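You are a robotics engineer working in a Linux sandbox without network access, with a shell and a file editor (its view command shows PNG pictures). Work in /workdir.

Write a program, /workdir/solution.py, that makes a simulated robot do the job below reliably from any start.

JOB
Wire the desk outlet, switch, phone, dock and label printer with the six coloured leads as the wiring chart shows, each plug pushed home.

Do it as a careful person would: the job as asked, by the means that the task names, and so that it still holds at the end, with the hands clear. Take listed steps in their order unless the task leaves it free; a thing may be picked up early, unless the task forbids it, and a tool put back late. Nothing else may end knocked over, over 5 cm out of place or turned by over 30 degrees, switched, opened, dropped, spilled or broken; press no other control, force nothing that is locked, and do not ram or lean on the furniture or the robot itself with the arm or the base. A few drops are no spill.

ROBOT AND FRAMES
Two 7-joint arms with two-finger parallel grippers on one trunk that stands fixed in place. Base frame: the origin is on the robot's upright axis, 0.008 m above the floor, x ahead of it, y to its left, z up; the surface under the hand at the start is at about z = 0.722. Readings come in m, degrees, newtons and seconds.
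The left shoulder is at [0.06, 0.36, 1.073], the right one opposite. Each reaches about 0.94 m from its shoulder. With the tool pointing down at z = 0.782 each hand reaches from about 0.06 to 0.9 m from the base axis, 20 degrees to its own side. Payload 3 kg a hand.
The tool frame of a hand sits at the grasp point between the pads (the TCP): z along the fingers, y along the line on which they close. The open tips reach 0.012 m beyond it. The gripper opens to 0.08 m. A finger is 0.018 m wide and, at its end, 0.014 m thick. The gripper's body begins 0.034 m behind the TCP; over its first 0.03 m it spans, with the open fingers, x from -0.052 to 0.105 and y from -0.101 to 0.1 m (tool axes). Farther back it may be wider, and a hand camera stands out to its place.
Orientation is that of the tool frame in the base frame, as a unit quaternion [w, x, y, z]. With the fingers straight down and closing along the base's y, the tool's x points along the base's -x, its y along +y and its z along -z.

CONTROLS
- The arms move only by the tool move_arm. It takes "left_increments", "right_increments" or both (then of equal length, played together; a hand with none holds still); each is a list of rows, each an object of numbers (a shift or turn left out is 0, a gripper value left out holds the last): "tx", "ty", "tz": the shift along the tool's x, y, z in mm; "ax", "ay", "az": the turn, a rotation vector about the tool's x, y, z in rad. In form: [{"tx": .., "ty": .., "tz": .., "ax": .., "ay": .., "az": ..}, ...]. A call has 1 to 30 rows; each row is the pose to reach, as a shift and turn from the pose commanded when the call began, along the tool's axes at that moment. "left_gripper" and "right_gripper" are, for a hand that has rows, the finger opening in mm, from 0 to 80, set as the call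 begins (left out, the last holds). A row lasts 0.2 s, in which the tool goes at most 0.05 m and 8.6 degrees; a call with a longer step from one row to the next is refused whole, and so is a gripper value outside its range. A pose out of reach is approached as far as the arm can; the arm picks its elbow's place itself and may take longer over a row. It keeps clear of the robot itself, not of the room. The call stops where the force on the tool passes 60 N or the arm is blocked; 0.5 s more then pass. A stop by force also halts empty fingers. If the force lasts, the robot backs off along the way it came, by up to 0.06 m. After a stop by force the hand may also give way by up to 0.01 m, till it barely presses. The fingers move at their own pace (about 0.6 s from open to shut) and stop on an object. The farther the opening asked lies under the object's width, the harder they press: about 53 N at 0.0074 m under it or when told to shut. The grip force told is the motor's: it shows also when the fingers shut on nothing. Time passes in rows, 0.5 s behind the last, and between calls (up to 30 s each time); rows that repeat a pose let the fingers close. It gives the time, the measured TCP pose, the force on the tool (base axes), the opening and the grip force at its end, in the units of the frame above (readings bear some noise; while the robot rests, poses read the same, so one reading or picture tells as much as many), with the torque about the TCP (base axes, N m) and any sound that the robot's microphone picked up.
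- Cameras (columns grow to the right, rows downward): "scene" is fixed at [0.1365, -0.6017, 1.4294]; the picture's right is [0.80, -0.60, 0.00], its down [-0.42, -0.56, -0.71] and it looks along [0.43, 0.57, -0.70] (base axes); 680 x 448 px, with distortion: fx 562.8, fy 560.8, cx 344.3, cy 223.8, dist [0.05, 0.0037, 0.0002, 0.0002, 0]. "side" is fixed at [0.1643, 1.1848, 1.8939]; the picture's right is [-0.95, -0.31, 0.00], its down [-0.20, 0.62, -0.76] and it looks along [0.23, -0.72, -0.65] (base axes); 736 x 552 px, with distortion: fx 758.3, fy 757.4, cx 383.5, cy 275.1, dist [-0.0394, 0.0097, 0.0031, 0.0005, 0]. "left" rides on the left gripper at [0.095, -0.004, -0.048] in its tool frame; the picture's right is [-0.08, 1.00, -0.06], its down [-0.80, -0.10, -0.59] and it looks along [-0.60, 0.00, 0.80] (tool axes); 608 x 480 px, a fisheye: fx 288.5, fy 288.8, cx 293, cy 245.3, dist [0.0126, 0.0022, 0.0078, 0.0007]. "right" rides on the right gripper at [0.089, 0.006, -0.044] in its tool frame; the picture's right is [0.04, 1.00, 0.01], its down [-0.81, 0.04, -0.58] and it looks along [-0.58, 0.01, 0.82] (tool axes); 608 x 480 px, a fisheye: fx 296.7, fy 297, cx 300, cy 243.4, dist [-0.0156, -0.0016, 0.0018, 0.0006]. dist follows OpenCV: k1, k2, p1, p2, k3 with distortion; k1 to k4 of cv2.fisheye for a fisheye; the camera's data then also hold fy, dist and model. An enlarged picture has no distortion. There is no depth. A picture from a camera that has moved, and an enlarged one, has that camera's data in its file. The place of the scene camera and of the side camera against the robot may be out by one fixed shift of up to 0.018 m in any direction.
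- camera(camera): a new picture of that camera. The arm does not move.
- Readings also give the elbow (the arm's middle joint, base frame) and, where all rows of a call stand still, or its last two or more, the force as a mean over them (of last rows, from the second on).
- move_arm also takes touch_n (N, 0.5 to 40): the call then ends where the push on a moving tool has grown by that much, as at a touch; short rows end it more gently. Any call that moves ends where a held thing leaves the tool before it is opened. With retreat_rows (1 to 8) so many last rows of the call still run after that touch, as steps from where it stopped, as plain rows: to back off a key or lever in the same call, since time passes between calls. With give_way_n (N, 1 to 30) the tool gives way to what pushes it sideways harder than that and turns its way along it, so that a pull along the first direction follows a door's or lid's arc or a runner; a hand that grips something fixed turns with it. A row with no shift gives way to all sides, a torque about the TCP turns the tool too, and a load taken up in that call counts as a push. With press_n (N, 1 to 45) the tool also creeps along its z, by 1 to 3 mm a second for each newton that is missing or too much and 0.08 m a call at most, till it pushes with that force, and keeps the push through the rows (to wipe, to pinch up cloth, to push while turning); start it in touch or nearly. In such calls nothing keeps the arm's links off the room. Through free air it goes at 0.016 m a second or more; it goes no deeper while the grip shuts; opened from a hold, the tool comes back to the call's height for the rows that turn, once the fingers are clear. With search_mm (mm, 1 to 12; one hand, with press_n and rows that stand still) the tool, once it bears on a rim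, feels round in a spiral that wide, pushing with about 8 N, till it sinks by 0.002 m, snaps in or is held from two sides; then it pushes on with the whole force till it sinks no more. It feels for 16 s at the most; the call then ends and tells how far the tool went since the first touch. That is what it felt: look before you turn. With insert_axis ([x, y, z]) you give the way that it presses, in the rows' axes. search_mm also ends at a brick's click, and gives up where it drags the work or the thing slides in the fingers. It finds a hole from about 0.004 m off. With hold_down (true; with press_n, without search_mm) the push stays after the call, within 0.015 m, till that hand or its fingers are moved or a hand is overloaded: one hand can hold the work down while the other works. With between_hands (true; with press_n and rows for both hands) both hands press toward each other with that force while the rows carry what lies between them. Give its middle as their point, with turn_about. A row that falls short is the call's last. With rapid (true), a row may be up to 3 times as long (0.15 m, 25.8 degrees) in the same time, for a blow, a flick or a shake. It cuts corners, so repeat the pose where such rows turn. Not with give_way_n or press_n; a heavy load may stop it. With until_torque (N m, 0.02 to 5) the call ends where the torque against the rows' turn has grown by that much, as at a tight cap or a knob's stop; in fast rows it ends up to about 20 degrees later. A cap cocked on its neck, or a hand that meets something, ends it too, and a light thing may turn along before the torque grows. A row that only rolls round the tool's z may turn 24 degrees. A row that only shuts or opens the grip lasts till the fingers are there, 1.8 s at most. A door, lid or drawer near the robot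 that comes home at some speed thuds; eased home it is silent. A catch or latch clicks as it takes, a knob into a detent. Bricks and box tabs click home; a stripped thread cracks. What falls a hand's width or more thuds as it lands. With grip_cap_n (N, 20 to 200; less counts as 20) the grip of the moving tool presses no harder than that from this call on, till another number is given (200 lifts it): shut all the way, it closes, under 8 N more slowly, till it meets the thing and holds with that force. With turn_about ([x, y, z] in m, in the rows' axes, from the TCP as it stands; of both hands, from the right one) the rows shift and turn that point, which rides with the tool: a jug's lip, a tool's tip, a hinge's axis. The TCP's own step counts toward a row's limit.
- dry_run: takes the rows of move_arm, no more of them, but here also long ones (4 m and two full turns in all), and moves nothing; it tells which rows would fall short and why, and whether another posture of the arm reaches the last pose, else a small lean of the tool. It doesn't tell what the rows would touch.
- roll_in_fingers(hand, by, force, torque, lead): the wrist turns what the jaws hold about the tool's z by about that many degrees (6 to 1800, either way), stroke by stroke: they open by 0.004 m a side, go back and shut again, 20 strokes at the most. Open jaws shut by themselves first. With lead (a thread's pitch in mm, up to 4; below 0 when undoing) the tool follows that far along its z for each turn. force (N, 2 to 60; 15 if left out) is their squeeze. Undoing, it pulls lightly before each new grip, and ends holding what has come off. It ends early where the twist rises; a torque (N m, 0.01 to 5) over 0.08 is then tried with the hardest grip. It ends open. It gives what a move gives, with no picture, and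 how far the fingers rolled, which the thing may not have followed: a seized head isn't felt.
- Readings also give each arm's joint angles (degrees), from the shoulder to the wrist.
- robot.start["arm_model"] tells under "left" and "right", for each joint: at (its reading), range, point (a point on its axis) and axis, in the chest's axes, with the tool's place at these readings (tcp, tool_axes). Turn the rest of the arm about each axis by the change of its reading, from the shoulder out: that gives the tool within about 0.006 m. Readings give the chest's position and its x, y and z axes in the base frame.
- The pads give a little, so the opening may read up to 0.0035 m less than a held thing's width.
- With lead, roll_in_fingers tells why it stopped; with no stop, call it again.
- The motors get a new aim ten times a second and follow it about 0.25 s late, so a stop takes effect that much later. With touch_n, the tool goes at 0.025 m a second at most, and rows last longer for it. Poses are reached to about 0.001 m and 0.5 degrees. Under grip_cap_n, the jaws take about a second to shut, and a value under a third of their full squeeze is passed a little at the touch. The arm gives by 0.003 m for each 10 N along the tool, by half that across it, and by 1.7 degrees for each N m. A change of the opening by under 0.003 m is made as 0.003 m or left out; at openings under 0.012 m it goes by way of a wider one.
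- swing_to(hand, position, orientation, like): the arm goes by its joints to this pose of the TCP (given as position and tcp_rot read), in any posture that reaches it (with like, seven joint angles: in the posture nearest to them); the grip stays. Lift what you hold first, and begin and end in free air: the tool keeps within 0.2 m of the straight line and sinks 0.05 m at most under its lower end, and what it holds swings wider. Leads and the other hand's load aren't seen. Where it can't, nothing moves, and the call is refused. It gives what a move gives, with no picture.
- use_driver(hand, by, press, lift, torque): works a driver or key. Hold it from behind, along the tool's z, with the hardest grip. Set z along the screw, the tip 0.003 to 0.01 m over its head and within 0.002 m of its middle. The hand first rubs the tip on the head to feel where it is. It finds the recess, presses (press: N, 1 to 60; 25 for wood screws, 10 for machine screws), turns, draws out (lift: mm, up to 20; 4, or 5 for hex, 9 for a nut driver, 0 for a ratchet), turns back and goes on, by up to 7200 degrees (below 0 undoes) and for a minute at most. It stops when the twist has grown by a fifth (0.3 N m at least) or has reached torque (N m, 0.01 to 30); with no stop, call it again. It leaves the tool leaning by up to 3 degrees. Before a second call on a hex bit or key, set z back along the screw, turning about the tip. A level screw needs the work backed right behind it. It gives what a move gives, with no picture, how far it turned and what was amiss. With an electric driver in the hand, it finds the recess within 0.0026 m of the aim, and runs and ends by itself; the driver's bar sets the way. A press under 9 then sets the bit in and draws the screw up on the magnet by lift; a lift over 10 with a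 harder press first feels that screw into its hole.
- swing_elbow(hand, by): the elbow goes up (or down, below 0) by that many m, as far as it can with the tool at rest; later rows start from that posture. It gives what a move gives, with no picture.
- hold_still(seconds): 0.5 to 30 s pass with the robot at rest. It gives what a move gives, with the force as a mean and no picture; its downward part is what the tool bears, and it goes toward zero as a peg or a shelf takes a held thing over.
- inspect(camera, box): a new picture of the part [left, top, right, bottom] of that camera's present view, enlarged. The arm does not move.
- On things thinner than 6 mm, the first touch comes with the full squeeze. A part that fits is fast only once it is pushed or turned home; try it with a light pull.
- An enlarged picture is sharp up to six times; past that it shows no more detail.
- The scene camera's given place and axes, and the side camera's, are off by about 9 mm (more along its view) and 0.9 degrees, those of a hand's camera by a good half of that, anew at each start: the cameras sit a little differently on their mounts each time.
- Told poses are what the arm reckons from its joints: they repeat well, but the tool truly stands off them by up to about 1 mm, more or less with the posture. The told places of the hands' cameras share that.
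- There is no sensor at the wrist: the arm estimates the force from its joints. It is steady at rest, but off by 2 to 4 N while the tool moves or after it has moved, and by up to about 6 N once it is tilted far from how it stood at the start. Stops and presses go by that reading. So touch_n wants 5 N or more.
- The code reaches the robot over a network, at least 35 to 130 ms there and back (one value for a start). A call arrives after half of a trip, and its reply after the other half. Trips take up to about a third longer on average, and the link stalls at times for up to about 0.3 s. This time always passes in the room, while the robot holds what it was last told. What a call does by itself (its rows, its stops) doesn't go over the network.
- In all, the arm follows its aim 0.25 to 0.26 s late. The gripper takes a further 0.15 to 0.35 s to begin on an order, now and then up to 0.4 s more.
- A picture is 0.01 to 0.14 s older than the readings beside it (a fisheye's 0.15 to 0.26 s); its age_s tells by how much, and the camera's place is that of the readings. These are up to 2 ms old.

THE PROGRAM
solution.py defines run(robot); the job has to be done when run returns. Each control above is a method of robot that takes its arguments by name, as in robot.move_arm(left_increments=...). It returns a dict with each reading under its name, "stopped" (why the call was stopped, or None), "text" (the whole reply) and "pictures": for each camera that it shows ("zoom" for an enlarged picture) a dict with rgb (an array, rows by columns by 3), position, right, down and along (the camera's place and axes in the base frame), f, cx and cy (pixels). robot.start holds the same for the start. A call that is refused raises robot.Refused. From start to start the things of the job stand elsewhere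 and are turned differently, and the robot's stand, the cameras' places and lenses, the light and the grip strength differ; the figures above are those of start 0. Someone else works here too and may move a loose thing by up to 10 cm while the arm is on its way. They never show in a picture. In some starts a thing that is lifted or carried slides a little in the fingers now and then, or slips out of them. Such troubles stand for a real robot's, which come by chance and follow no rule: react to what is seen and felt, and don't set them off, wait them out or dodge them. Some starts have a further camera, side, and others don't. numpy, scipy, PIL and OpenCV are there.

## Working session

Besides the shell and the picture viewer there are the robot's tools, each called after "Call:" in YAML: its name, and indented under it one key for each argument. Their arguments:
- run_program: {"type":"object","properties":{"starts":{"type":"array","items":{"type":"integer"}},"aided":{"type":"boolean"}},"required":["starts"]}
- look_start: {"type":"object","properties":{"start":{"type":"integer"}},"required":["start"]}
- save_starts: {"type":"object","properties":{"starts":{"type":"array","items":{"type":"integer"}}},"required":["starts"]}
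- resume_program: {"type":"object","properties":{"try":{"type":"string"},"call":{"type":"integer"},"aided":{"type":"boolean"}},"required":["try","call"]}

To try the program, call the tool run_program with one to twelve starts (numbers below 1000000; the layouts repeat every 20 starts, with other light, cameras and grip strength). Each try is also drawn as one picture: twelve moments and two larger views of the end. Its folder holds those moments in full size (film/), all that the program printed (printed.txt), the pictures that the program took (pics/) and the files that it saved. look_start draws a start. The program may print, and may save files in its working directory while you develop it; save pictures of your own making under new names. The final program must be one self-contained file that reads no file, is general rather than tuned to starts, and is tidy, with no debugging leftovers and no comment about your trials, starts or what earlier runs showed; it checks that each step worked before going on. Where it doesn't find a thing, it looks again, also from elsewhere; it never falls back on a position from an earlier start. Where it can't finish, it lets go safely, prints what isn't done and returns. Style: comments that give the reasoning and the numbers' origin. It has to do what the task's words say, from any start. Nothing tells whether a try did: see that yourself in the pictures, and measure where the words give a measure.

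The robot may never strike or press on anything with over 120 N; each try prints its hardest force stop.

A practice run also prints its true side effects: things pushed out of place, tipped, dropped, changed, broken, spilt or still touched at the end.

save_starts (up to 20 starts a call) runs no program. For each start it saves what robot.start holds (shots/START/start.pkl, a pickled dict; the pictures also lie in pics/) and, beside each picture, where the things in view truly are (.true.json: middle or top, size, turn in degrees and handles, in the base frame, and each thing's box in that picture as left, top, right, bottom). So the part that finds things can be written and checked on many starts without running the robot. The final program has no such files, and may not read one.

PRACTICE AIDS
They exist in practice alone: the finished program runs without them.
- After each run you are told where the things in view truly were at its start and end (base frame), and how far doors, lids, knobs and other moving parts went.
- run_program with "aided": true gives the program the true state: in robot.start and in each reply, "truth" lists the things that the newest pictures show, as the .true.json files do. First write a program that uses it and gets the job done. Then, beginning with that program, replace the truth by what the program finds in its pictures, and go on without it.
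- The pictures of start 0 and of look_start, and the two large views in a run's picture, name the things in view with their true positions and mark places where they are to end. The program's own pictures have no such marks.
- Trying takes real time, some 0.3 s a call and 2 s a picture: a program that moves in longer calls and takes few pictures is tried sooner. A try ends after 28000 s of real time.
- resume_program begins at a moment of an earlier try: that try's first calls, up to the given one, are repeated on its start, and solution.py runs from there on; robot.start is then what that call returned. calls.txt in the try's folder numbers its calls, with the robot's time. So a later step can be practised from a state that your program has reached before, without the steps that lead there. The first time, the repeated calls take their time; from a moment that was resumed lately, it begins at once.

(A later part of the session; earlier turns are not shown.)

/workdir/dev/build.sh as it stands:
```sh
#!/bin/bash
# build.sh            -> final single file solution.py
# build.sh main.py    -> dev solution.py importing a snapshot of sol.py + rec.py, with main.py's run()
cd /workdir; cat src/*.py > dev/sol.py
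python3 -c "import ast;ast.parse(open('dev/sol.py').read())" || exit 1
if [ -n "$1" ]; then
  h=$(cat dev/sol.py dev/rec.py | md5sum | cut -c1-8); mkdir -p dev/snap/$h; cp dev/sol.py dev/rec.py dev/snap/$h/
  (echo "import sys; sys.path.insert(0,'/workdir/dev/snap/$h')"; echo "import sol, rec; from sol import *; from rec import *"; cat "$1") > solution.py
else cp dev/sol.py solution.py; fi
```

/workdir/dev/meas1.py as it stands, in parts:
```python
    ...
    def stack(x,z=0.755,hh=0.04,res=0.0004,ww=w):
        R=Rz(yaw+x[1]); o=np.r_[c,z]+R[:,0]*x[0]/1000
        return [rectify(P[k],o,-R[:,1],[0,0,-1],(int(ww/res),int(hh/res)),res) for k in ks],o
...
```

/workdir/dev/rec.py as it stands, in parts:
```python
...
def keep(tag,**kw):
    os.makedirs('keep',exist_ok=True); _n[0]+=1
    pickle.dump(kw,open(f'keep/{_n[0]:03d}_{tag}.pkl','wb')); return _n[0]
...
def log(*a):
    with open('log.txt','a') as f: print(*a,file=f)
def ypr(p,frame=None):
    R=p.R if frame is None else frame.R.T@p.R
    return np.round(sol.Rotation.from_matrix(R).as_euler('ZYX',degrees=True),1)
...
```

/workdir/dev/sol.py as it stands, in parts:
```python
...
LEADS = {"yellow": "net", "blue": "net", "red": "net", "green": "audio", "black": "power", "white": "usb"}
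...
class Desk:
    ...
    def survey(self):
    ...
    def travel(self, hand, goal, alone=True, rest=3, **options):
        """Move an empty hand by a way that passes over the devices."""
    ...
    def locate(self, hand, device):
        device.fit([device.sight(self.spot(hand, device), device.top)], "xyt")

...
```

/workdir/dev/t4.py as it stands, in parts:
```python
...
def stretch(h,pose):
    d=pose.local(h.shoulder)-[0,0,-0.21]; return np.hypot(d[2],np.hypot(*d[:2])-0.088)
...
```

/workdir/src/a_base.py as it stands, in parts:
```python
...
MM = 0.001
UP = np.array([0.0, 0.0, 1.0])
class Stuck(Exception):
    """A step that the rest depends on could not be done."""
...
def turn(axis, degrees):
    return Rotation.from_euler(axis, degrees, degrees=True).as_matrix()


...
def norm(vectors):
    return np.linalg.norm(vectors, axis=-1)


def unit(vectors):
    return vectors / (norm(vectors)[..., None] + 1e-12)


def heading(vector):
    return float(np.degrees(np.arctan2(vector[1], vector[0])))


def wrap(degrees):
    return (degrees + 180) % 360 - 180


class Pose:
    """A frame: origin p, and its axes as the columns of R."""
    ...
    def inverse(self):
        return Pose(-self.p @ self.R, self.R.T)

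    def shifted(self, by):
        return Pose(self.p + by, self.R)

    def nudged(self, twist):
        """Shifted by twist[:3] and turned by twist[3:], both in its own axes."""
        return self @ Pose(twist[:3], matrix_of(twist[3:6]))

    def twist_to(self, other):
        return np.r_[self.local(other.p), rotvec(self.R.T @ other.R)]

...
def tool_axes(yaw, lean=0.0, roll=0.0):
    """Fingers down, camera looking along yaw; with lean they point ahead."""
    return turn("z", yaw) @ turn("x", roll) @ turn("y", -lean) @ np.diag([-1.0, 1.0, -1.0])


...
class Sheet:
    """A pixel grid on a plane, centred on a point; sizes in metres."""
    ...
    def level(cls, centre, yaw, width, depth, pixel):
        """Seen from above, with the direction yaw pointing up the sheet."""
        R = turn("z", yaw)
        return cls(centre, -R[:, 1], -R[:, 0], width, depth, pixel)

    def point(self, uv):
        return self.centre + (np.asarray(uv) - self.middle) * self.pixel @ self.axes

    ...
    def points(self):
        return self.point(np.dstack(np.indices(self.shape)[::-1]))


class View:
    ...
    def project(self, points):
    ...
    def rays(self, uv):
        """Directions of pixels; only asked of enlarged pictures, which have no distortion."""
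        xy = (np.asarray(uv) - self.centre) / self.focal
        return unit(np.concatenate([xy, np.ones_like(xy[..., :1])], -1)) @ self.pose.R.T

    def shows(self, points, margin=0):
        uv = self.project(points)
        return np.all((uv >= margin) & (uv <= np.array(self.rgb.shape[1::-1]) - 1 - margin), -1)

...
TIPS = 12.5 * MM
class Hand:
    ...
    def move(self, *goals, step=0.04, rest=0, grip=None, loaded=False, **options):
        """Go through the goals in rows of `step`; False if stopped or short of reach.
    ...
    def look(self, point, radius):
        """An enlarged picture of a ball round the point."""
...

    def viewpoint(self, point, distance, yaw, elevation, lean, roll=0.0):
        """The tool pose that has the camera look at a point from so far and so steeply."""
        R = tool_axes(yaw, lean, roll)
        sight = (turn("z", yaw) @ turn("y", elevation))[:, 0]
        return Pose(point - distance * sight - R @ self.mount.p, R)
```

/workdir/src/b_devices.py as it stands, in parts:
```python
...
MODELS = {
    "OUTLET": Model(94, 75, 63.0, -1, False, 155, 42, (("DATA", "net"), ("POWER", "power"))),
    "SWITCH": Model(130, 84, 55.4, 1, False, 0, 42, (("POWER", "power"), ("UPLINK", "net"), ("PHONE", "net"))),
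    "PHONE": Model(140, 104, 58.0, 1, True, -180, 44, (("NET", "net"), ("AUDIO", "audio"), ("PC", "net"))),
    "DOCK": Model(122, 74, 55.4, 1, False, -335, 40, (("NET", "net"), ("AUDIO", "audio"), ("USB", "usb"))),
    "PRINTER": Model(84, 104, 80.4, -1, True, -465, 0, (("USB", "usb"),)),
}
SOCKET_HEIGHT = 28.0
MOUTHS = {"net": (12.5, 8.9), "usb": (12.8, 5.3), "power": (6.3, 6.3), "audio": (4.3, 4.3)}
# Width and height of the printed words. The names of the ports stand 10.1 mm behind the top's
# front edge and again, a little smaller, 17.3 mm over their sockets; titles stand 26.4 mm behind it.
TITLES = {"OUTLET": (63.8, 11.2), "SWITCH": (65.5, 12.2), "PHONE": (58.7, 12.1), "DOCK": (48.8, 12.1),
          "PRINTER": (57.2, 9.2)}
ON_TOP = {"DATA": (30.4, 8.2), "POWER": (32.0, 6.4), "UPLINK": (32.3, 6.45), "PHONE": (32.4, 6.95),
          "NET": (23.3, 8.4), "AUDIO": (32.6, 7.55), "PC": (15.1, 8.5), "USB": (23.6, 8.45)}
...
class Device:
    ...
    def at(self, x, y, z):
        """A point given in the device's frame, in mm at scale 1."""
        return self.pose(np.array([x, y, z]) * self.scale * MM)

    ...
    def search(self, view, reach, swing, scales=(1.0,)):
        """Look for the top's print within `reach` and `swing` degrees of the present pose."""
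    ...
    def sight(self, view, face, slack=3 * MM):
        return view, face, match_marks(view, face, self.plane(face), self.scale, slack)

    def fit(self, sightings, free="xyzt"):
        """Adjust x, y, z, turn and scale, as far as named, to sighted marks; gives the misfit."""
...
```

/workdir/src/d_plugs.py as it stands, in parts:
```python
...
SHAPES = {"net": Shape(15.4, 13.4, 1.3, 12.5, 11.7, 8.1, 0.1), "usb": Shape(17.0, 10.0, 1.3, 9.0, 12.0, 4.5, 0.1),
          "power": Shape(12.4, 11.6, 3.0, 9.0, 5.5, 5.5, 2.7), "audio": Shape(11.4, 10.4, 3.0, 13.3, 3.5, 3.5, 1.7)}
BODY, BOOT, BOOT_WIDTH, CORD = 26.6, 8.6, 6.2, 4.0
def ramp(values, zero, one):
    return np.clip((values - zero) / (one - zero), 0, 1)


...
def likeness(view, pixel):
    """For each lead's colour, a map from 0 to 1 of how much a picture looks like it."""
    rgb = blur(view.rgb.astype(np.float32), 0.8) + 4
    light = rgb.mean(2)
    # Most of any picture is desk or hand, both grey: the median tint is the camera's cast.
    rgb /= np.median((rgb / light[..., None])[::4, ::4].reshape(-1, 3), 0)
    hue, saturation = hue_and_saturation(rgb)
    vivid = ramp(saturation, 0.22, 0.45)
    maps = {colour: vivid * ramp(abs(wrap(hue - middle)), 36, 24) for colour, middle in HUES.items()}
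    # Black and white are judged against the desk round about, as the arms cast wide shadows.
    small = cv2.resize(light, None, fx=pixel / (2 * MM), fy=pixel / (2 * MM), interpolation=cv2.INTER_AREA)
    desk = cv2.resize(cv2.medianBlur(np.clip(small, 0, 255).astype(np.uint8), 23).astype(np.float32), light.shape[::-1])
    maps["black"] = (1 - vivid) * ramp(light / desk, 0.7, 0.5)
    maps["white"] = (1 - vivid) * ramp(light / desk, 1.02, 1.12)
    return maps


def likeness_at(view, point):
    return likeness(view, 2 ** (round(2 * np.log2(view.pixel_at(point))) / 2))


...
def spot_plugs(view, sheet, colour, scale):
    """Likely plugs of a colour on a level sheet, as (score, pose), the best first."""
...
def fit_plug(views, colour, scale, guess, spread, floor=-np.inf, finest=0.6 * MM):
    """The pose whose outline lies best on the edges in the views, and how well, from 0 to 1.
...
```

View /workdir/v/a.png

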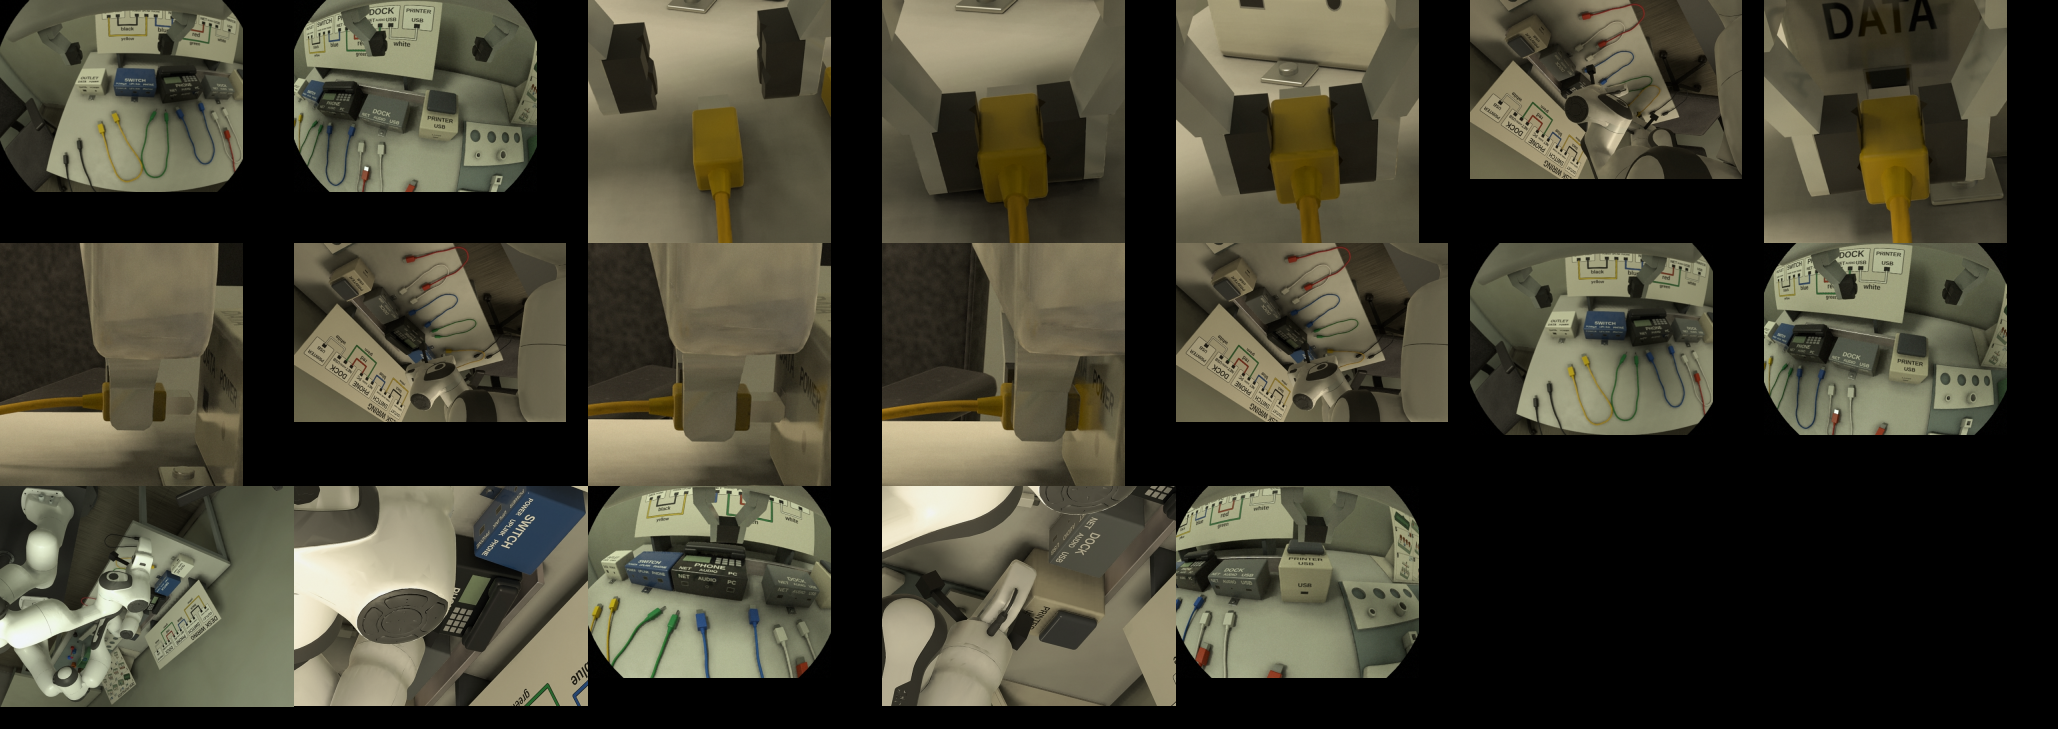

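```bash
cd /workdir && python3 - <<'E'
p='src/d_plugs.py'; s=open(p).read()
s=s.replace('''    maps["white"] = (1 - vivid) * ramp(light / desk, 1.02, 1.12)
''','''    maps["white"] = (1 - vivid) * ramp(light / desk, 1.02, 1.12)
    # A white cord may be no lighter than the desk, but it is lighter than its own shaded flanks.
    disk = cv2.getStructuringElement(cv2.MORPH_ELLIPSE, (int(6 * MM / pixel) | 1,) * 2)
    maps["white cord"] = (1 - vivid) * ramp(light / cv2.morphologyEx(light, cv2.MORPH_OPEN, disk), 1.04, 1.1)
    maps["black cord"] = (1 - vivid) * ramp(light / desk, 0.55, 0.4)
''')
s+='''

Plug = namedtuple("Plug", "colour score pose")
# Real plugs fit with 0.67 and more, bends of cord and clutter with 0.56 at most.
GOOD_FIT = 0.62


def find_plugs(views, sheet, colours, scale, floor):
    """The plugs that the first view shows on a sheet near the desk, fitted in all the views."""
    plugs, eye = [], views[0].pose.p
    for colour in colours:
        for likely, guess in spot_plugs(views[0], sheet, colour, scale)[:4]:
            if likely < 0.6:
                break
            fits = []
            for height in (7 * MM, 18 * MM, 29 * MM):
                place = eye + (guess.p - eye) * (floor + height - eye[2]) / (guess.p[2] - eye[2])
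                fits.append(fit_plug([view for view in views if view.shows(place, 20)], colour, scale,
                                     Pose(place, guess.R), (3, 3, 5, 25, 10, 10), floor))
                if fits[-1][0] > 0.72:
                    break
            score, pose = max(fits, key=lambda fit: fit[0])
            if score > GOOD_FIT and all(norm(pose.p - other.pose.p) > 9 * MM for other in plugs):
                plugs.append(Plug(colour, score, pose))
    return plugs


def box_points(low, high, spacing):
    axes = [np.linspace(a, b, int((b - a) / spacing) + 2) for a, b in zip(low, high)]
    return np.stack(np.meshgrid(*axes), -1).reshape(-1, 3)


def plug_points(plug, scale, margin=0.0):
    """Points that fill a plug's body, and others that fill its nose."""
    shape = SHAPES[LEADS[plug.colour]]
    body, nose = np.array([BODY, shape.width, shape.height]) / 2 + margin, np.array(shape[3:6]) / 2 + margin
    return [plug.pose((box_points(-half, half, 2.0) + [middle, 0, 0]) * scale * MM)
            for half, middle in ((body, 0), (nose, (BODY + shape.nose) / 2))]


def carve_cords(views, sheet, plugs, scale, floor):
    """By colour, the points over a sheet where every view shows a cord or a plug hiding it."""
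    hidden = {}
    for view, colour in itertools.product(views, LEADS):
        hidden[view, colour] = np.zeros(view.rgb.shape[:2], np.uint8)
        for part in (part for plug in plugs if plug.colour == colour for part in plug_points(plug, scale, 1.2)):
            cv2.fillConvexPoly(hidden[view, colour], cv2.convexHull(view.project(part).astype(np.int32)), 1)
    grid = np.concatenate([sheet.points() + UP * (floor + height * MM - sheet.centre[2]) for height in range(2, 50, 2)])
    seen, possible = dict.fromkeys(LEADS, 0), dict.fromkeys(LEADS, True)
    for view in views:
        maps, uv = likeness_at(view, sheet.centre), view.project(grid).astype(np.float32)
        covered = {colour: cv2.remap(hidden[view, colour], uv, None, cv2.INTER_NEAREST) > 0 for colour in LEADS}
        unknown = np.any(list(covered.values()), 0) | ~view.shows(grid)
        for colour in LEADS:
            alike = cv2.remap(maps.get(colour + " cord", maps[colour]), uv, None, cv2.INTER_LINEAR) > 0.8
            seen[colour] = seen[colour] + (alike & ~covered[colour])
            possible[colour] = possible[colour] & (alike | unknown)
    return {colour: grid[possible[colour] & (seen[colour] >= 2)] for colour in LEADS}
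'''
open(p,'w').write(s)

p='src/a_base.py'; s=open(p).read()
s=s.replace('''    def viewpoint(self,''','''    def stretch(self, pose):
        """Shoulder to wrist, 0.72 m at most; the wrist lies 0.21 m up the tool and 0.088 m off its axis."""
        x, y, z = pose.local(self.shoulder)
        return np.hypot(z + 0.21, np.hypot(x, y) - 0.088)

    def viewpoint(self,''')
open(p,'w').write(s)
E
cat > src/g_grasp.py <<'E'


# ------------------------------------------------------------------ choosing a grasp

class Boxes:
    """A set of boxes, each given by a frame and its (x, x, y, y, z, z) bounds in mm."""

    def __init__(self, framed_bounds):
        frames, bounds = zip(*framed_bounds)
        bounds = np.reshape(bounds, (-1, 3, 2)) * MM
        self.middles = np.array([frame(middle) for frame, middle in zip(frames, bounds.mean(2))])
        self.axes, self.halves = np.array([frame.R.T for frame in frames]), np.ptp(bounds, axis=2) / 2

    def gap_to(self, other):
        """The least gap between one of these and one of those, by separating axes; below 0 they overlap."""
        mine, theirs = np.broadcast_arrays(self.axes[:, None], other.axes[None])
        crossed = np.cross(mine[:, :, :, None], theirs[:, :, None]).reshape(*mine.shape[:2], 9, 3)
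        lines = np.concatenate([mine, theirs, unit(crossed + 1e-6)], 2)
        apart = abs(np.einsum("ijkc,ijc->ijk", lines, self.middles[:, None] - other.middles))
        apart -= (abs(lines @ mine.swapaxes(2, 3)) * self.halves[:, None, None]).sum(3)
        apart -= (abs(lines @ theirs.swapaxes(2, 3)) * other.halves[:, None]).sum(3)
        return apart.max(2).min()

    def depth_of(self, points):
        """How deep each point lies in the boxes; below 0 outside."""
        local = np.einsum("iac,nic->nia", self.axes, points[:, None] - self.middles)
        return (self.halves - abs(local)).min(2).max(1)


FINGER_WIDTH, FINGER_THICKNESS = 18 * MM, 14 * MM
# Tool frame, mm, with 2 mm to spare: the gripper's body, the box on its far side, the camera, the wrist.
HAND_PARTS = ((-26, 26, -103, 103, -100, -32), (-54, -26, -32, 32, -85, -36), (76, 108, -24, 24, -85, -36),
              (-52, 52, -52, 52, -250, -90))


def hand_boxes(pose, opening):
    """The hand at a pose; the fingers' tips have bevelled corners, and their roots are thicker."""
    pad = opening / 2 / MM
    fingers = [(-width, width, side * pad, side * (pad + thick), -34, end)
               for width, thick, end in ((6.5, 14, 12.5), (9.5, 15, 10), (11, 24, -10)) for side in (-1, 1)]
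    return Boxes((pose, bounds) for bounds in (*HAND_PARTS, *fingers))


def intrusion(pose, opening, clutter):
    """How far, in mm, clutter reaches into the way of fingers that come down and shut."""
    x, y, z = pose.local(clutter).T
    depth = np.minimum.reduce([FINGER_WIDTH / 2 + MM - abs(x), opening / 2 + FINGER_THICKNESS - abs(y),
                               (TIPS - z) / 2])
    # The mean of the deepest dozen, so that a few stray points don't count.
    return np.sort(np.r_[depth[depth > 0], np.zeros(12)])[-12:].mean() / MM


Grasp = namedtuple("Grasp", "cost crowding pose opening held width")


def upright(plug):
    """The plug's pose with the roll nearest to level that its socket takes, and the width so gripped."""
    shape = SHAPES[LEADS[plug.colour]]
    rolls = (0, 90, 180, 270) if shape.nose_width == shape.nose_height else (0, 180)
    roll = max(rolls, key=lambda angle: (plug.pose.R @ turn("x", angle))[2, 2])
    return plug.pose @ Pose(R=turn("x", roll)), shape.height if roll % 180 else shape.width


def plan_grasp(hand, plug, scale, seat, solids, clutter):
    """The best grasp of a plug with which the hand is clear both here and with the plug in its seat.

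    Shutting fingers turn a plug into line with them, so they may stand somewhat askew to it."""
    pose, width = upright(plug)
    yaw, pitch, lying = Rotation.from_matrix(pose.R).as_euler("ZYX", degrees=True)
    width, top = width * scale * MM, SHAPES[LEADS[plug.colour]].height * scale / 2
    holds = []
    for lean, back, overlap in itertools.product((-10, 0, 8, 15, 22, 30, 40), (-1, 3, 6, 10), (12, 10, 8, 6, 4.5)):
        grip = Pose(np.array([-back, 0, top + TIPS / MM - overlap]) * MM, tool_axes(0, lean))
        if hand_boxes(seat @ grip, width + 8 * MM).gap_to(solids) > MM and hand.stretch(seat @ grip) < 0.7:
            cost = abs(lean - 8) / 20 + (back - 4) ** 2 / 40 + (12 - overlap) ** 2 / 25
            holds.append((cost + max(hand.stretch(seat @ grip) - 0.65, 0) * 40, grip))
    stances = [(abs(askew) / 15 + abs(roll - lying) / 15 + abs(roll) / 40 + (6 - room) / 6,
                Pose(pose.p, turn("z", yaw + askew) @ turn("y", pitch) @ turn("x", roll)),
                width + (2 * room + abs(askew) / 3.5 + abs(roll - lying) / 6) * MM)
               for askew, roll, room in itertools.product((0, -15, 15, -30, 30), range(-40, 41, 10), (6, 4, 2.5))
               if abs(roll - lying) < 26]
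    best = None
    for (cost, grip), (more, stance, opening) in sorted(itertools.product(holds, stances), key=lambda p: p[0][0] + p[1][0]):
        if best and cost + more >= best.cost:
            break
        tool = stance @ grip
        crowding = intrusion(tool, opening, clutter)
        total = cost + more + 1.5 * crowding
        if ((not best or total < best.cost) and hand.stretch(tool) < 0.71
                and hand_boxes(tool, opening).gap_to(solids) > 0.7 * MM):
            best = Grasp(total, crowding, tool, opening, grip.inverse(), width)
    return best
E
cat > src/n_wiring.py <<'E'


# ------------------------------------------------------------------ the wiring

class Wirer(Desk):
    """Takes the plugs to their sockets, one after the other."""

    def __init__(self, robot):
        super().__init__(robot)
        self.home = set()

    def solids(self):
        """What the hand must not meet: desk, devices, and what stands on them or holds them."""
        boxes = [(self.row, (-600, 400, -1000, 700, -50, 0))]
        for device in self.devices.values():
            width, depth, height = np.array(device.model[:3]) * self.scale
            boxes.append((device.pose, (0, depth, -width / 2, width / 2, 0, height)))
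            boxes.append((device.pose, np.array(EXTRAS.get(device.name, SCREW_TAB)) * self.scale))
        return Boxes(boxes)

    def seat(self, end):
        """The pose of a plug that is home in this (device, port)."""
        return self.devices[end[0]].socket(end[1]) @ Pose([-BODY / 2 * self.scale * MM, 0, 0])

    def nearer_hand(self, *points):
        axes = tool_axes(self.row.yaw, 8)
        return min(self.hands, key=lambda hand: max(hand.stretch(Pose(point, axes)) for point in points))

    def view_from(self, hand, point, radius, distance, yaw, elevation):
        """A picture from as near this side and steepness as the arm reaches."""
        for flatter in range(0, 41, 5):
            pose = hand.viewpoint(point, distance, self.row.yaw + yaw, elevation - flatter * elevation / 80,
                                  min(72 - elevation, 5) + flatter)
            if hand.stretch(pose) < 0.69:
                break
        self.travel(hand, pose, grip=0.08)
        return hand.look(point, radius)

    # -------------------------------------------------------------- devices

    def measure(self, hand, device):
        """A device's pose as this hand sees it from close by, which is what its moves go by."""
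        for _ in range(3):
            front = device.at(5, 0, 45)
            views = [self.view_from(hand, front, 0.085, 0.19, wrap(device.pose.yaw - self.row.yaw) + yaw, 48)
                     for yaw in (-22, 22)]
            if device.search(views[0], 0.02, 9):
                sightings = [device.sight(view, face) for view in views for face in (device.top, device.front)]
                if all(marks for _, _, marks in sightings[::2]) and device.fit(sightings) < 0.6 * MM:
                    return
            device.pose = Pose([*device.pose.p[:2], self.level], device.pose.R)
            self.locate(hand, device)
        raise Stuck(f"the {device.name.lower()} could not be measured")

    def back_up(self, device):
        """The phone and the printer slide more easily than a plug goes in, so the rail behind them
        has to hold them: two fingers ease them square against it."""
        hand = self.nearer_hand(device.pose.p)
        self.measure(hand, device)
        for _ in range(4):
            before = device.pose
            fingers = Pose([-15 * MM, 0, device.model.height * self.scale * MM - 12 * MM], tool_axes(0, 15))
            x, y, _ = self.row.local(device.at(device.model.depth / 2, 0, 0))
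            low, high = (self.row.local(self.devices[name].at(0, side * (MODELS[name].width + device.model.width + 8) / 2, 0))[1]
                         for name, side in ((("DOCK", 1), ("SWITCH", -1)) if device.name == "PHONE" else (("DOCK", -1.5), ("DOCK", -1))))
            square = self.row @ Pose([(RAIL - device.model.depth * self.scale + 8) * MM, np.clip(y, low, high), 0])
            start = device.pose @ Pose([-8 * MM, 0, 0]) @ fingers
            self.travel(hand, start, grip=0.045 if device.name == "PRINTER" else 0.075)
            free = hand.move(device.pose @ fingers, square @ fingers, step=2.5 * MM, touch_n=18, loaded=True)
            trace("pushed", device.name, free, hand.force)
            device.pose = Pose([*(hand.pose @ fingers.inverse()).p[:2], before.p[2]], turn("z", heading(-hand.pose.ahead)))
            hand.move(hand.aim.shifted(-0.02 * device.pose.ahead), step=0.01)
            self.measure(hand, device)
            trace("backed", device.name, self.row.local(device.pose.p) / MM, wrap(device.pose.yaw - self.row.yaw))
            if not free and (abs(wrap(device.pose.yaw - self.row.yaw)) < 2 or norm(device.pose.p - before.p) < 1.5 * MM):
                return

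    # -------------------------------------------------------------- finding

    def is_seated(self, plug):
        return any(norm(plug.pose.p - self.seat(end).p) < 9 * MM for end in self.wiring[plug.colour] if end in self.home)

    def scan(self, y, colours):
        """The loose plugs seen from above this place along the row."""
        middle = self.row([-0.125, y, 7 * MM])
        hand = self.nearer_hand(middle)
        views = [self.view_from(hand, middle, 0.165, 0.3, yaw, elevation) for yaw, elevation in ((0, 84), (-30 * hand.side, 60))]
        plugs = find_plugs(views, Sheet.level(middle, self.row.yaw, 0.32, 0.36, 1.25 * MM), colours, self.scale, self.level)
        trace("scan", views=views, plugs=plugs, desk=self)
        return [plug for plug in plugs if not self.is_seated(plug) and self.solids().depth_of(plug.pose.p[None]) < 0]

    def study(self, hand, point):
        """All plugs and cords round a point, from three close views."""
        views = [self.view_from(hand, point, 0.08, 0.23, yaw, elevation) for yaw, elevation in ((-50, 54), (0, 84), (50, 54))]
        views.insert(0, views.pop(1))
        middle = np.r_[point[:2], self.level + 7 * MM]
        plugs = find_plugs(views, Sheet.level(middle, self.row.yaw, 0.19, 0.19, 1.25 * MM), LEADS, self.scale, self.level)
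        cords = carve_cords(views, Sheet.level(middle, self.row.yaw, 0.13, 0.13, MM), plugs, self.scale, self.level)
        solids = self.solids()
        cords = {colour: points[solids.depth_of(points + 2 * MM * UP) < -3 * MM] for colour, points in cords.items()}
        trace("study", views=views, plugs=plugs, cords=cords, point=point, desk=self)
        return plugs, cords

    # -------------------------------------------------------------- one plug

    def pick(self, hand, plug, grasp):
        """True if the plug is in the fingers and lifted."""
        over = grasp.pose @ Pose([0, 0, -0.04])
        self.travel(hand, over, grip=grasp.opening)
        view = hand.look(plug.pose.p, 0.04)
        score, pose = fit_plug([view], plug.colour, self.scale, plug.pose, (2, 2, 0.5, 2, 2, 4))
        moved = plug.pose.local(pose.p)
        trace("hover", score, moved / MM, views=[view], plugs=[plug._replace(pose=pose, score=score)], desk=self)
        if score < 0.55 or abs(moved[0]) > 4 * MM or abs(moved[1]) > 3 * MM:
            return False
        goal = grasp.pose.shifted(plug.pose.R[:, 1] * moved[1])
        if not hand.move(goal, step=4 * MM, rest=1, touch_n=9):
            short = hand.pose.local(goal.p)[2]
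            trace("touched", short / MM, hand.force)
            if short > 4 * MM:
                hand.move(over, step=0.01)
                return False
            hand.move(hand.pose @ Pose([0, 0, -MM]))
        hand.move(rest=3, grip=0.0, loaded=True)
        trace("gripped", hand.opening / MM, grasp.width / MM, hand.force)
        # The pads give by about 1 mm.
        if abs(hand.opening + MM - grasp.width) > 1.3 * MM:
            self.let_go(hand, grasp.opening)
            return False
        return True

    def let_go(self, hand, opening):
        hand.move(rest=3, grip=opening, loaded=True)
        hand.move(hand.aim @ Pose([0, 0, -0.04]), step=0.01)

    def in_hand(self, hand, colour, held, view):
        score, pose = fit_plug([view], colour, self.scale, hand.pose @ held, (2, 0.7, 1.5, 1, 5, 1), finest=0.25 * MM)
        seen = hand.pose.inverse() @ pose
        trace("held", round(score, 2), held.twist_to(seen) * [1000, 1000, 1000, 57.3, 57.3, 57.3], views=[view],
              plugs=[Plug(colour, score, pose)], desk=self, tool=hand.pose, held=held)
        return seen if score > 0.5 else None

    def carry(self, hand, grasp, goal):
        """Take the held plug over the other plugs and clear of the devices to a pose."""
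        solids, start = self.solids(), hand.aim @ Pose([0, 0, -0.02])
        for height in self.level + np.arange(0.06, 0.14, 0.01):
            high = [pose.shifted(UP * max(height - pose.p[2], 0)) for pose in (start, goal)]
            twist = high[0].twist_to(high[1])
            if all(hand_boxes(high[0].nudged(twist * part), 0.04).gap_to(solids) > 6 * MM for part in np.linspace(0, 1, 20)):
                break
        return hand.move(start, *high, goal, step=5 * MM, rest=3, touch_n=14)

    def insert(self, hand, colour, end, grasp):
        device, held = self.devices[end[0]], grasp.held
        nose = SHAPES[LEADS[colour]].nose * self.scale * MM
        seat = self.seat(end)

        def tool_at(gap, lift=0.0):
            return seat @ Pose([-gap, 0, lift]) @ held.inverse()

        # The camera is to look over the plug at the whole mouth.
        eye = held.local(hand.mount.p)
        slope = (eye[2] - 7 * MM) / (BODY / 2 * MM - eye[0])
        gap = nose + 22 * MM
        ok = self.carry(hand, grasp, tool_at(gap, min(slope * gap - 15 * MM, 0)))
        trace("carried", ok, hand.force, hand.opening / MM)
        for _ in range(3):
            view = hand.look(hand.pose(held([0.01, 0, 0.004])), 0.028)
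            seen = self.in_hand(hand, colour, held, view)
            mouth = device.sight(view, device.front)[2].get(len(device.across) + end[1])
            if mouth is not None:
                socket = device.socket(end[1])
                eye, ray = socket.local(view.pose.p), view.rays(mouth) @ socket.R
                off = eye - ray * eye[0] / ray[0]
                trace("mouth", off / MM)
                seat = self.seat(end) @ Pose(off)
            if seen is None:
                break
            change, held = held.twist_to(seen), seen
            if norm(change[3:]) < 0.06:
                break
            hand.move(tool_at(gap, min(slope * gap - 15 * MM, 0)), step=3 * MM, rest=3)

        def tip():
            return seat.local((hand.pose @ held)([BODY / 2 * MM + nose, 0, 0])) - [BODY / 2 * MM, 0, 0]

        trim = np.zeros(3)
        for gap in (nose + 9 * MM, nose + 5 * MM, nose + 2 * MM):
            hand.move(tool_at(gap).shifted(seat.R @ trim), step=2.5 * MM, rest=3)
            trace("tip", tip() / MM)
            trim -= 0.8 * tip() * [0, 1, 1]
        unloaded, snapped = hand.force, False
        for gap in np.arange(nose, -0.016, -2 * MM):
            hand.move(tool_at(gap).shifted(seat.R @ trim), step=MM, rest=2, loaded=True)
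            force = (unloaded - hand.force) @ seat.R
            snapped |= "snap" in hand.heard
            trace("push", round(gap / MM, 1), (tip() - [nose, 0, 0]) / MM, force, hand.heard)
            if force[0] > (12 if tip()[0] < 3.5 * MM else 25 if snapped else 42):
                break
        depth = tip()[0]
        hand.move(tool_at(nose - depth).shifted(seat.R @ trim), step=2 * MM, rest=2, loaded=True)
        if depth < nose - 2.5 * MM:
            hand.move(tool_at(nose + MM).shifted(seat.R @ trim), step=2 * MM, rest=2)
            hand.move(rest=5, press_n=25, search_mm=3, insert_axis=list(seat.ahead @ hand.aim.R), loaded=True)
            hand.aim, hand.aim_samples = hand.pose, 0
            trace("search", (tip() - [nose, 0, 0]) / MM, hand.reading["text"])
        view = hand.look(hand.pose(held([0.01, 0, 0.004])), 0.028)
        self.in_hand(hand, colour, held, view)
        done = tip()[0] > nose - 2.5 * MM
        self.let_go(hand, grasp.width + 8 * MM)
        return done

    def plug_in(self, rough, end):
        device = self.devices[end[0]]
        hand = self.nearer_hand(rough.pose.p, self.seat(end).p)
        self.measure(hand, device)
        plugs, cords = self.study(hand, rough.pose.p)
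        mine = [plug for plug in plugs if plug.colour == rough.colour and not self.is_seated(plug)]
        if not mine:
            return False
        plug = min(mine, key=lambda plug: norm(plug.pose.p - rough.pose.p))
        clutter = np.concatenate([*cords.values(), *(part for other in plugs if other is not plug for part in plug_points(other, self.scale))])
        x, y, z = plug.pose.local(clutter).T
        clutter = clutter[(np.hypot(y, z) > 6 * MM) & (np.hypot(x, y) < 0.05)]
        grasp = plan_grasp(hand, plug, self.scale, self.seat(end), self.solids(), clutter)
        trace("plan", plug.colour, end, hand.name, self.row.local(plug.pose.p) / MM, plug=plug, grasp=grasp, clutter=clutter, desk=self)
        if grasp and grasp.crowding < 3 and self.pick(hand, plug, grasp) and self.insert(hand, plug.colour, end, grasp):
            self.home.add(end)
            return True
        return False

    def wire(self, order=("black", "yellow", "blue", "green", "white", "red")):
        for name in ("PHONE", "PRINTER"):
            self.back_up(self.devices[name])
        for colour in order:
            y = {"black": 0.15, "yellow": 0.05, "green": -0.07, "blue": -0.19, "white": -0.32, "red": -0.45}[colour]
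            for attempt in range(4):
                ends = [end for end in self.wiring[colour] if end not in self.home]
                if not ends:
                    break
                plugs = self.scan(y, [colour]) or self.scan(y + 0.2, [colour]) or self.scan(y - 0.2, [colour])
                plugs = sorted(sorted(plugs, key=lambda plug: -plug.score)[:len(ends)], key=lambda plug: -self.row.local(plug.pose.p)[1])
                if not plugs:
                    break
                pairs = list(zip(plugs, ends))
                if np.mean([self.row.local(self.seat(end).p)[1] - self.row.local(plug.pose.p)[1] for plug, end in pairs]) < 0:
                    pairs.reverse()
                plug, end = pairs[attempt % len(pairs)]
                if self.plug_in(plug, end):
                    y = (self.row.local(pairs[-1][0].pose.p)[1] + self.row.local(self.seat(end).p)[1]) / 2
                trace("RESULT", colour, end, end in self.home)


def trace(*args, **kept):
    pass
E
python3 - <<'E'
p='/workdir/src/b_devices.py'; s=open(p).read()
s=s.replace('''SOCKET_HEIGHT = 28.0
''','''SOCKET_HEIGHT = 28.0
# Bounds (x, x, y, y, z, z) of the phone's handset, the printer's lid and the other devices' screw tabs.
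EXTRAS = {"PHONE": (62, 106, -82, 82, 0, 92), "PRINTER": (40, 104, -36, 36, 0, 101)}
SCREW_TAB = (-20, 0, -10, 10, 0, 3)
# The rail runs this far behind the fronts of the screwed-down devices.
RAIL = 107.0
''')
open(p,'w').write(s)
E
cat >> dev/rec.py <<'E'
_t0=time.time(); ROBOT=[None]; NCALL=[0]
def _fmt(a):
    if isinstance(a,np.ndarray): return '['+' '.join('%.1f'%v for v in a.ravel())+']'
    if isinstance(a,float): return '%.2f'%a
    return str(a)
def trace(tag,*a,**k):
    extra=''
    if k: extra='#%d'%keep(tag,**k)
    if tag=='plan':
        g=k['grasp']; extra+=' ypr'+_fmt(ypr(k['plug'].pose,k['desk'].row))
        if g: G=g.held.inverse(); extra+=' cost %.1f crowd %.1f lean %.0f grip%s open %.0f stance%s'%(g.cost,g.crowding,np.degrees(np.arcsin(G.R[0,2])),_fmt(G.p*1000),g.opening*1000,_fmt(ypr(g.pose@g.held,k['desk'].row)))
        else: extra+=' NO GRASP'
    if tag in('scan','study'): extra+=' '+' '.join('%s%.2f%s'%(p.colour[:3],p.score,np.rint(k['desk'].row.local(p.pose.p)*1000).astype(int).tolist()) for p in k['plugs']).replace(', ',',')
    log('%d|%ds'%(NCALL[0],time.time()-_t0),tag,*map(_fmt,a),extra)
class Counted:
    def __init__(s,r): s.r=r
    def __getattr__(s,n):
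        f=getattr(s.r,n)
        if n in('start','Refused'): return f
        def g(**k): NCALL[0]+=1; return f(**k)
        return g
E
cat > dev/m_all.py <<'E'
def run(robot):
    sol.trace=rec.trace
    w=Wirer(Counted(robot)); w.survey(); rec.trace('survey',w.scale,desk=w)
    w.wire()
    print('home',len(w.home))
E
dev/build.sh dev/m_all.py
```

```text
(no output)
```

Call:
run_program:
  starts: [0,1,7]

```text
start 0: the program ran to its end; ended at 1350 s after 743 calls; force stops 0; side effects: none; picture: runs/011_start0/film.png
truly, at the start (base frame, m): yellow lead middle [0.457, 0.127, 0.725]; yellow plug middle [0.544, 0.187, 0.729], turned -74.0 degrees; yellow plug middle [0.577, 0.142, 0.729], turned -71.0 degrees; black lead middle [0.368, 0.246, 0.72]; black plug middle [0.446, 0.298, 0.728], turned -82.0 degrees; black plug middle [0.494, 0.255, 0.728], turned -79.0 degrees; blue lead middle [0.459, -0.116, 0.725]; blue plug middle [0.563, -0.064, 0.729], turned -79.0 degrees; blue plug middle [0.574, -0.157, 0.729], turned -96.0 degrees; green lead middle [0.463, 0.036, 0.725]; green plug middle [0.572, 0.023, 0.727], turned -128.0 degrees; green plug middle [0.561, -0.016, 0.727], turned -98.0 degrees; red lead middle [0.335, -0.259, 0.726]; red plug middle [0.452, -0.224, 0.729], turned -96.0 degrees; red plug middle [0.429, -0.344, 0.729], turned -113.0 degrees; white lead middle [0.421, -0.236, 0.725]
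truly, at the end (base frame, m): yellow lead middle [0.552, 0.179, 0.737]; yellow plug middle [0.668, 0.249, 0.751], turned -99.0 degrees; yellow plug middle [0.638, 0.075, 0.752], turned -100.0 degrees; black lead middle [0.491, 0.167, 0.73]; black plug middle [0.467, 0.321, 0.728], turned -6.0 degrees; black plug middle [0.641, 0.118, 0.751], turned -99.0 degrees; blue lead middle [0.519, 0.006, 0.736]; blue plug middle [0.63, 0.032, 0.751], turned -100.0 degrees; blue plug middle [0.622, -0.031, 0.751], turned -99.0 degrees; green lead middle [0.498, -0.054, 0.731]; green plug middle [0.614, -0.075, 0.751], turned -100.0 degrees; green plug middle [0.585, -0.034, 0.727], turned -60.0 degrees; red lead middle [0.484, -0.159, 0.736]; red plug middle [0.604, -0.12, 0.751], turned -97.0 degrees; red plug middle [0.577, -0.215, 0.751], turned -95.0 degrees; white lead middle [0.488, -0.287, 0.743]
home 9

start 1: the program ran to its end; ended at 1621 s after 825 calls; force stops 22, the hardest at 87 N; side effects: none; picture: runs/011_start1/film.png
truly, at the start (base frame, m): yellow lead middle [0.35, 0.16, 0.732]; yellow plug middle [0.461, 0.194, 0.734], turned -83.0 degrees; yellow plug middle [0.459, 0.129, 0.734], turned -91.0 degrees; black lead middle [0.289, 0.289, 0.73]; black plug middle [0.321, 0.409, 0.733], turned -48.0 degrees; black plug middle [0.426, 0.287, 0.733], turned -70.0 degrees; blue lead middle [0.416, 0.078, 0.733]; blue plug middle [0.523, 0.052, 0.734], turned -128.0 degrees; blue plug middle [0.508, 0.016, 0.734], turned -106.0 degrees; green lead middle [0.411, 0.128, 0.73]; green plug middle [0.514, 0.178, 0.733], turned -80.0 degrees; green plug middle [0.525, 0.118, 0.733], turned -80.0 degrees; red lead middle [0.387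, -0.222, 0.73]; red plug middle [0.452, -0.181, 0.734], turned -88.0 degrees; red plug middle [0.528, -0.22, 0.734], turned -77.0 degrees; white lead middle [0.45, -0.013, 0.73]
truly, at the end (base frame, m): yellow lead middle [0.431, 0.312, 0.742]; yellow plug middle [0.512, 0.421, 0.757], turned -77.0 degrees; yellow plug middle [0.55, 0.248, 0.757], turned -77.0 degrees; black lead middle [0.384, 0.298, 0.734]; black plug middle [0.335, 0.444, 0.733], turned 6.0 degrees; black plug middle [0.534, 0.288, 0.754], turned -76.0 degrees; blue lead middle [0.469, 0.124, 0.742]; blue plug middle [0.56, 0.206, 0.757], turned -76.0 degrees; blue plug middle [0.585, 0.101, 0.757], turned -78.0 degrees; green lead middle [0.503, -0.035, 0.741]; green plug middle [0.596, 0.058, 0.757], turned -77.0 degrees; green plug middle [0.616, -0.08, 0.755], turned -78.0 degrees; red lead middle [0.5, -0.025, 0.744]; red plug middle [0.6, 0.013, 0.756], turned -79.0 degrees; red plug middle [0.614, -0.038, 0.757], turned -79.0 degrees; white lead middle [0.53, -0.143, 0.737]
home 8

start 7: the program ran to its end; ended at 1513 s after 806 calls; force stops 15, the hardest at 187 N; side effects: none; picture: runs/011_start7/film.png
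truly, at the start (base frame, m): yellow lead middle [0.614, 0.124, 0.724]; yellow plug middle [0.748, 0.162, 0.728], turned -82.0 degrees; yellow plug middle [0.685, 0.047, 0.728], turned -88.0 degrees; black lead middle [0.629, 0.269, 0.724]; black plug middle [0.748, 0.274, 0.727], turned -100.0 degrees; black plug middle [0.716, 0.202, 0.727], turned -112.0 degrees; blue lead middle [0.546, -0.166, 0.724]; blue plug middle [0.599, -0.113, 0.728], turned -91.0 degrees; blue plug middle [0.685, -0.147, 0.728], turned -76.0 degrees; green lead middle [0.498, -0.064, 0.724]; green plug middle [0.596, -0.012, 0.726], turned -61.0 degrees; green plug middle [0.614, -0.085, 0.726], turned -94.0 degrees; red lead middle [0.521, -0.42, 0.724]; red plug middle [0.592, -0.362, 0.728], turned -75.0 degrees; red plug middle [0.657, -0.439, 0.728], turned -91.0 degrees; white lead middle [0.563, -0.248, 0.724]
truly, at the end (base frame, m): yellow lead middle [0.66, 0.177, 0.735]; yellow plug middle [0.77, 0.249, 0.75], turned -98.0 degrees; yellow plug middle [0.75, 0.074, 0.749], turned -98.0 degrees; black lead middle [0.646, 0.191, 0.728]; black plug middle [0.749, 0.271, 0.727], turned -73.0 degrees; black plug middle [0.749, 0.118, 0.748], turned -100.0 degrees; blue lead middle [0.642, -0.028, 0.736]; blue plug middle [0.745, 0.032, 0.749], turned -96.0 degrees; blue plug middle [0.74, -0.046, 0.75], turned -94.0 degrees; green lead middle [0.618, -0.156, 0.733]; green plug middle [0.728, -0.088, 0.748], turned -95.0 degrees; green plug middle [0.705, -0.259, 0.748], turned -95.0 degrees; red lead middle [0.619, -0.155, 0.737]; red plug middle [0.73, -0.132, 0.75], turned -96.0 degrees; red plug middle [0.716, -0.219, 0.75], turned -96.0 degrees; white lead middle [0.614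, -0.28, 0.733]
home 10
```

```bash
cd /workdir
head -75 runs/011_start0/log.txt | cut -c1-200
```

```text
70|73s survey 1.03 #1
76|80s pushed PHONE True [-9.7 1.3 0.5] 
81|85s backed PHONE [1.0 -152.1 -1.2] -0.05 
83|87s pushed PHONE True [-7.3 0.3 0.3] 
88|92s backed PHONE [1.4 -152.4 -1.4] -0.08 
90|94s pushed PHONE True [-7.2 0.9 0.4] 
95|99s backed PHONE [1.2 -152.2 -1.2] -0.06 
97|101s pushed PHONE True [-6.6 0.3 0.5] 
102|106s backed PHONE [1.3 -152.2 -1.2] -0.06 
108|112s pushed PRINTER True [-9.1 1.3 -0.7] 
113|117s backed PRINTER [1.9 -482.8 -0.4] -0.07 
115|119s pushed PRINTER True [-8.6 1.4 0.8] 
120|123s backed PRINTER [1.7 -482.8 -0.2] -0.07 
122|126s pushed PRINTER True [-8.5 0.9 -0.4] 
127|130s backed PRINTER [1.7 -482.7 -0.2] -0.05 
129|132s pushed PRINTER True [-8.2 1.7 0.9] 
134|136s backed PRINTER [2.0 -482.7 -0.3] -0.09 
139|144s scan #2 bla0.80[-186,153,7] bla0.70[-240,187,6]
149|158s study #3 yel0.66[-126,93,7] bla0.81[-185,152,5] bla0.75[-239,187,6]
149|158s plan black ('SWITCH', 0) left [-184.8 151.5 5.4] #4 ypr[19.5 0.0 -9.3] cost 7.2 crowd 2.9 lean 8 grip[-3.0 0.0 14.0] open 26 stance[19.5 0.0 -0.0]
151|162s hover 0.85 [0.4 0.3 -0.2] #5
153|164s gripped 11.30 12.74 [-0.6 -1.3 0.1] 
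156|183s carried True [-1.2 -0.6 -0.2] 11.30 
157|184s held 0.61 [5.1 1.2 -1.0 -0.4 -9.5 0.9] #6
159|188s held 0.67 [-1.6 -0.3 -1.3 0.0 1.7 0.1] #7
160|192s tip [-9.5 -0.4 -0.4] 
161|194s tip [-5.1 -0.1 0.4] 
162|195s tip [-2.3 0.7 -0.3] 
163|197s push 9.20 [-10.0 0.1 -0.3] [-0.2 0.1 0.2]  
164|198s push 7.20 [-7.4 0.1 -0.8] [0.9 -0.7 -0.4]  
165|200s push 5.20 [-6.2 -0.6 -0.1] [0.9 -0.5 -0.2]  
166|202s push 3.20 [-4.7 0.0 -0.2] [3.2 -0.4 -0.2]  
167|204s push 1.20 [-3.2 0.7 0.2] [5.7 -3.1 -2.2]  
168|205s push -0.80 [-2.1 0.7 -0.0] [8.7 -3.6 -3.3]  
169|207s push -2.80 [-1.1 0.7 0.0] [12.6 -3.4 -4.0]  
170|208s push -4.80 [-1.1 0.7 0.0] [18.9 -5.7 -6.5]  
171|209s push -6.80 [-1.1 0.7 -0.1] [22.8 -5.5 -7.6]  
172|210s push -8.80 [-0.9 0.7 -0.1] [29.5 -6.1 -9.8]  
173|212s push -10.80 [-0.5 0.6 -0.5] [35.1 -7.5 -10.8]  
174|213s push -12.80 [-0.5 0.7 -0.5] [39.6 -8.7 -12.9]  
175|214s push -14.80 [-0.5 0.5 -0.6] [46.6 -9.5 -15.3]  
177|218s held 0.57 [0.8 0.6 1.3 1.0 4.9 1.5] #8
179|220s RESULT black ('SWITCH', 0) True 
183|226s scan #9 bla0.76[-223,213,6]
193|238s study #10 bla0.85[-223,212,5]
193|238s plan black ('OUTLET', 1) left [-223.3 212.1 5.1] #11 ypr[91.4 -0.3 -3.2] cost 11.7 crowd 6.1 lean 8 grip[-10.0 0.0 12.5] open 25 stance[91.4 -0.3 0.0]
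193|238s RESULT black ('OUTLET', 1) False 
197|245s scan #12 bla0.77[-222,213,6]
207|256s study #13 bla0.86[-223,212,5]
207|256s plan black ('OUTLET', 1) left [-223.3 212.0 5.2] #14 ypr[91.0 0.8 -2.7] cost 12.0 crowd 5.8 lean 8 grip[-10.0 0.0 14.0] open 25 stance[91.0 0.8 -0.0]
207|256s RESULT black ('OUTLET', 1) False 
211|262s scan #15 bla0.77[-222,213,6]
221|274s study #16 bla0.85[-223,212,5]
221|274s plan black ('OUTLET', 1) left [-223.1 212.1 4.9] #17 ypr[91.2 0.1 -2.6] cost 11.2 crowd 6.5 lean 8 grip[1.0 0.0 10.5] open 25 stance[91.2 0.1 0.0]
221|274s RESULT black ('OUTLET', 1) False 
225|279s scan #18 yel0.80[-125,93,7] yel0.76[-85,54,7]
235|291s study #19 yel0.84[-125,93,7] yel0.83[-85,54,7]
235|291s plan yellow ('OUTLET', 0) left [-124.5 93.3 6.6] #20 ypr[25.1 1.3 -2.7] cost 0.2 crowd 0.0 lean 8 grip[-3.0 0.0 7.4] open 28 stance[25.1 1.3 -0.0]
237|294s hover 0.91 [-0.3 0.1 0.1] #21
239|296s gripped 14.80 15.82 [-0.3 0.1 -1.1] 
241|314s carried True [-0.5 -0.4 0.6] 14.80 
242|315s held 0.74 [-2.9 0.9 1.5 -0.6 1.9 0.5] #22
242|315s mouth [0.0 0.1 0.5] 
243|319s tip [-9.1 -0.2 0.0] 
244|321s tip [-5.2 0.6 -0.3] 
245|323s tip [-2.1 -0.2 0.0] 
246|324s push 12.80 [-13.2 0.3 -0.3] [2.2 -1.5 2.9]  
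247|326s push 10.80 [-12.3 0.3 -0.1] [2.5 -1.7 3.2]  
248|327s push 8.80 [-10.7 0.4 -0.4] [5.6 -1.8 0.5]  
249|329s push 6.80 [-9.5 0.3 -0.2] [9.1 -2.7 -0.4]  
250|330s push 4.80 [-9.1 0.3 -0.1] [12.6 -2.1 -1.5]  
251|332s push 2.80 [-8.0 0.3 -0.1] [16.2 -2.5 -2.7]  
252|333s push 0.80 [-7.3 0.4 -0.1] [20.5 -2.1 -4.3]  
253|335s push -1.20 [-5.3 0.4 0.1] [20.3 -2.8 -5.1]  
254|337s push -3.20 [-3.6 0.4 0.1] [20.6 -2.2 -5.3] heard: snap 
```

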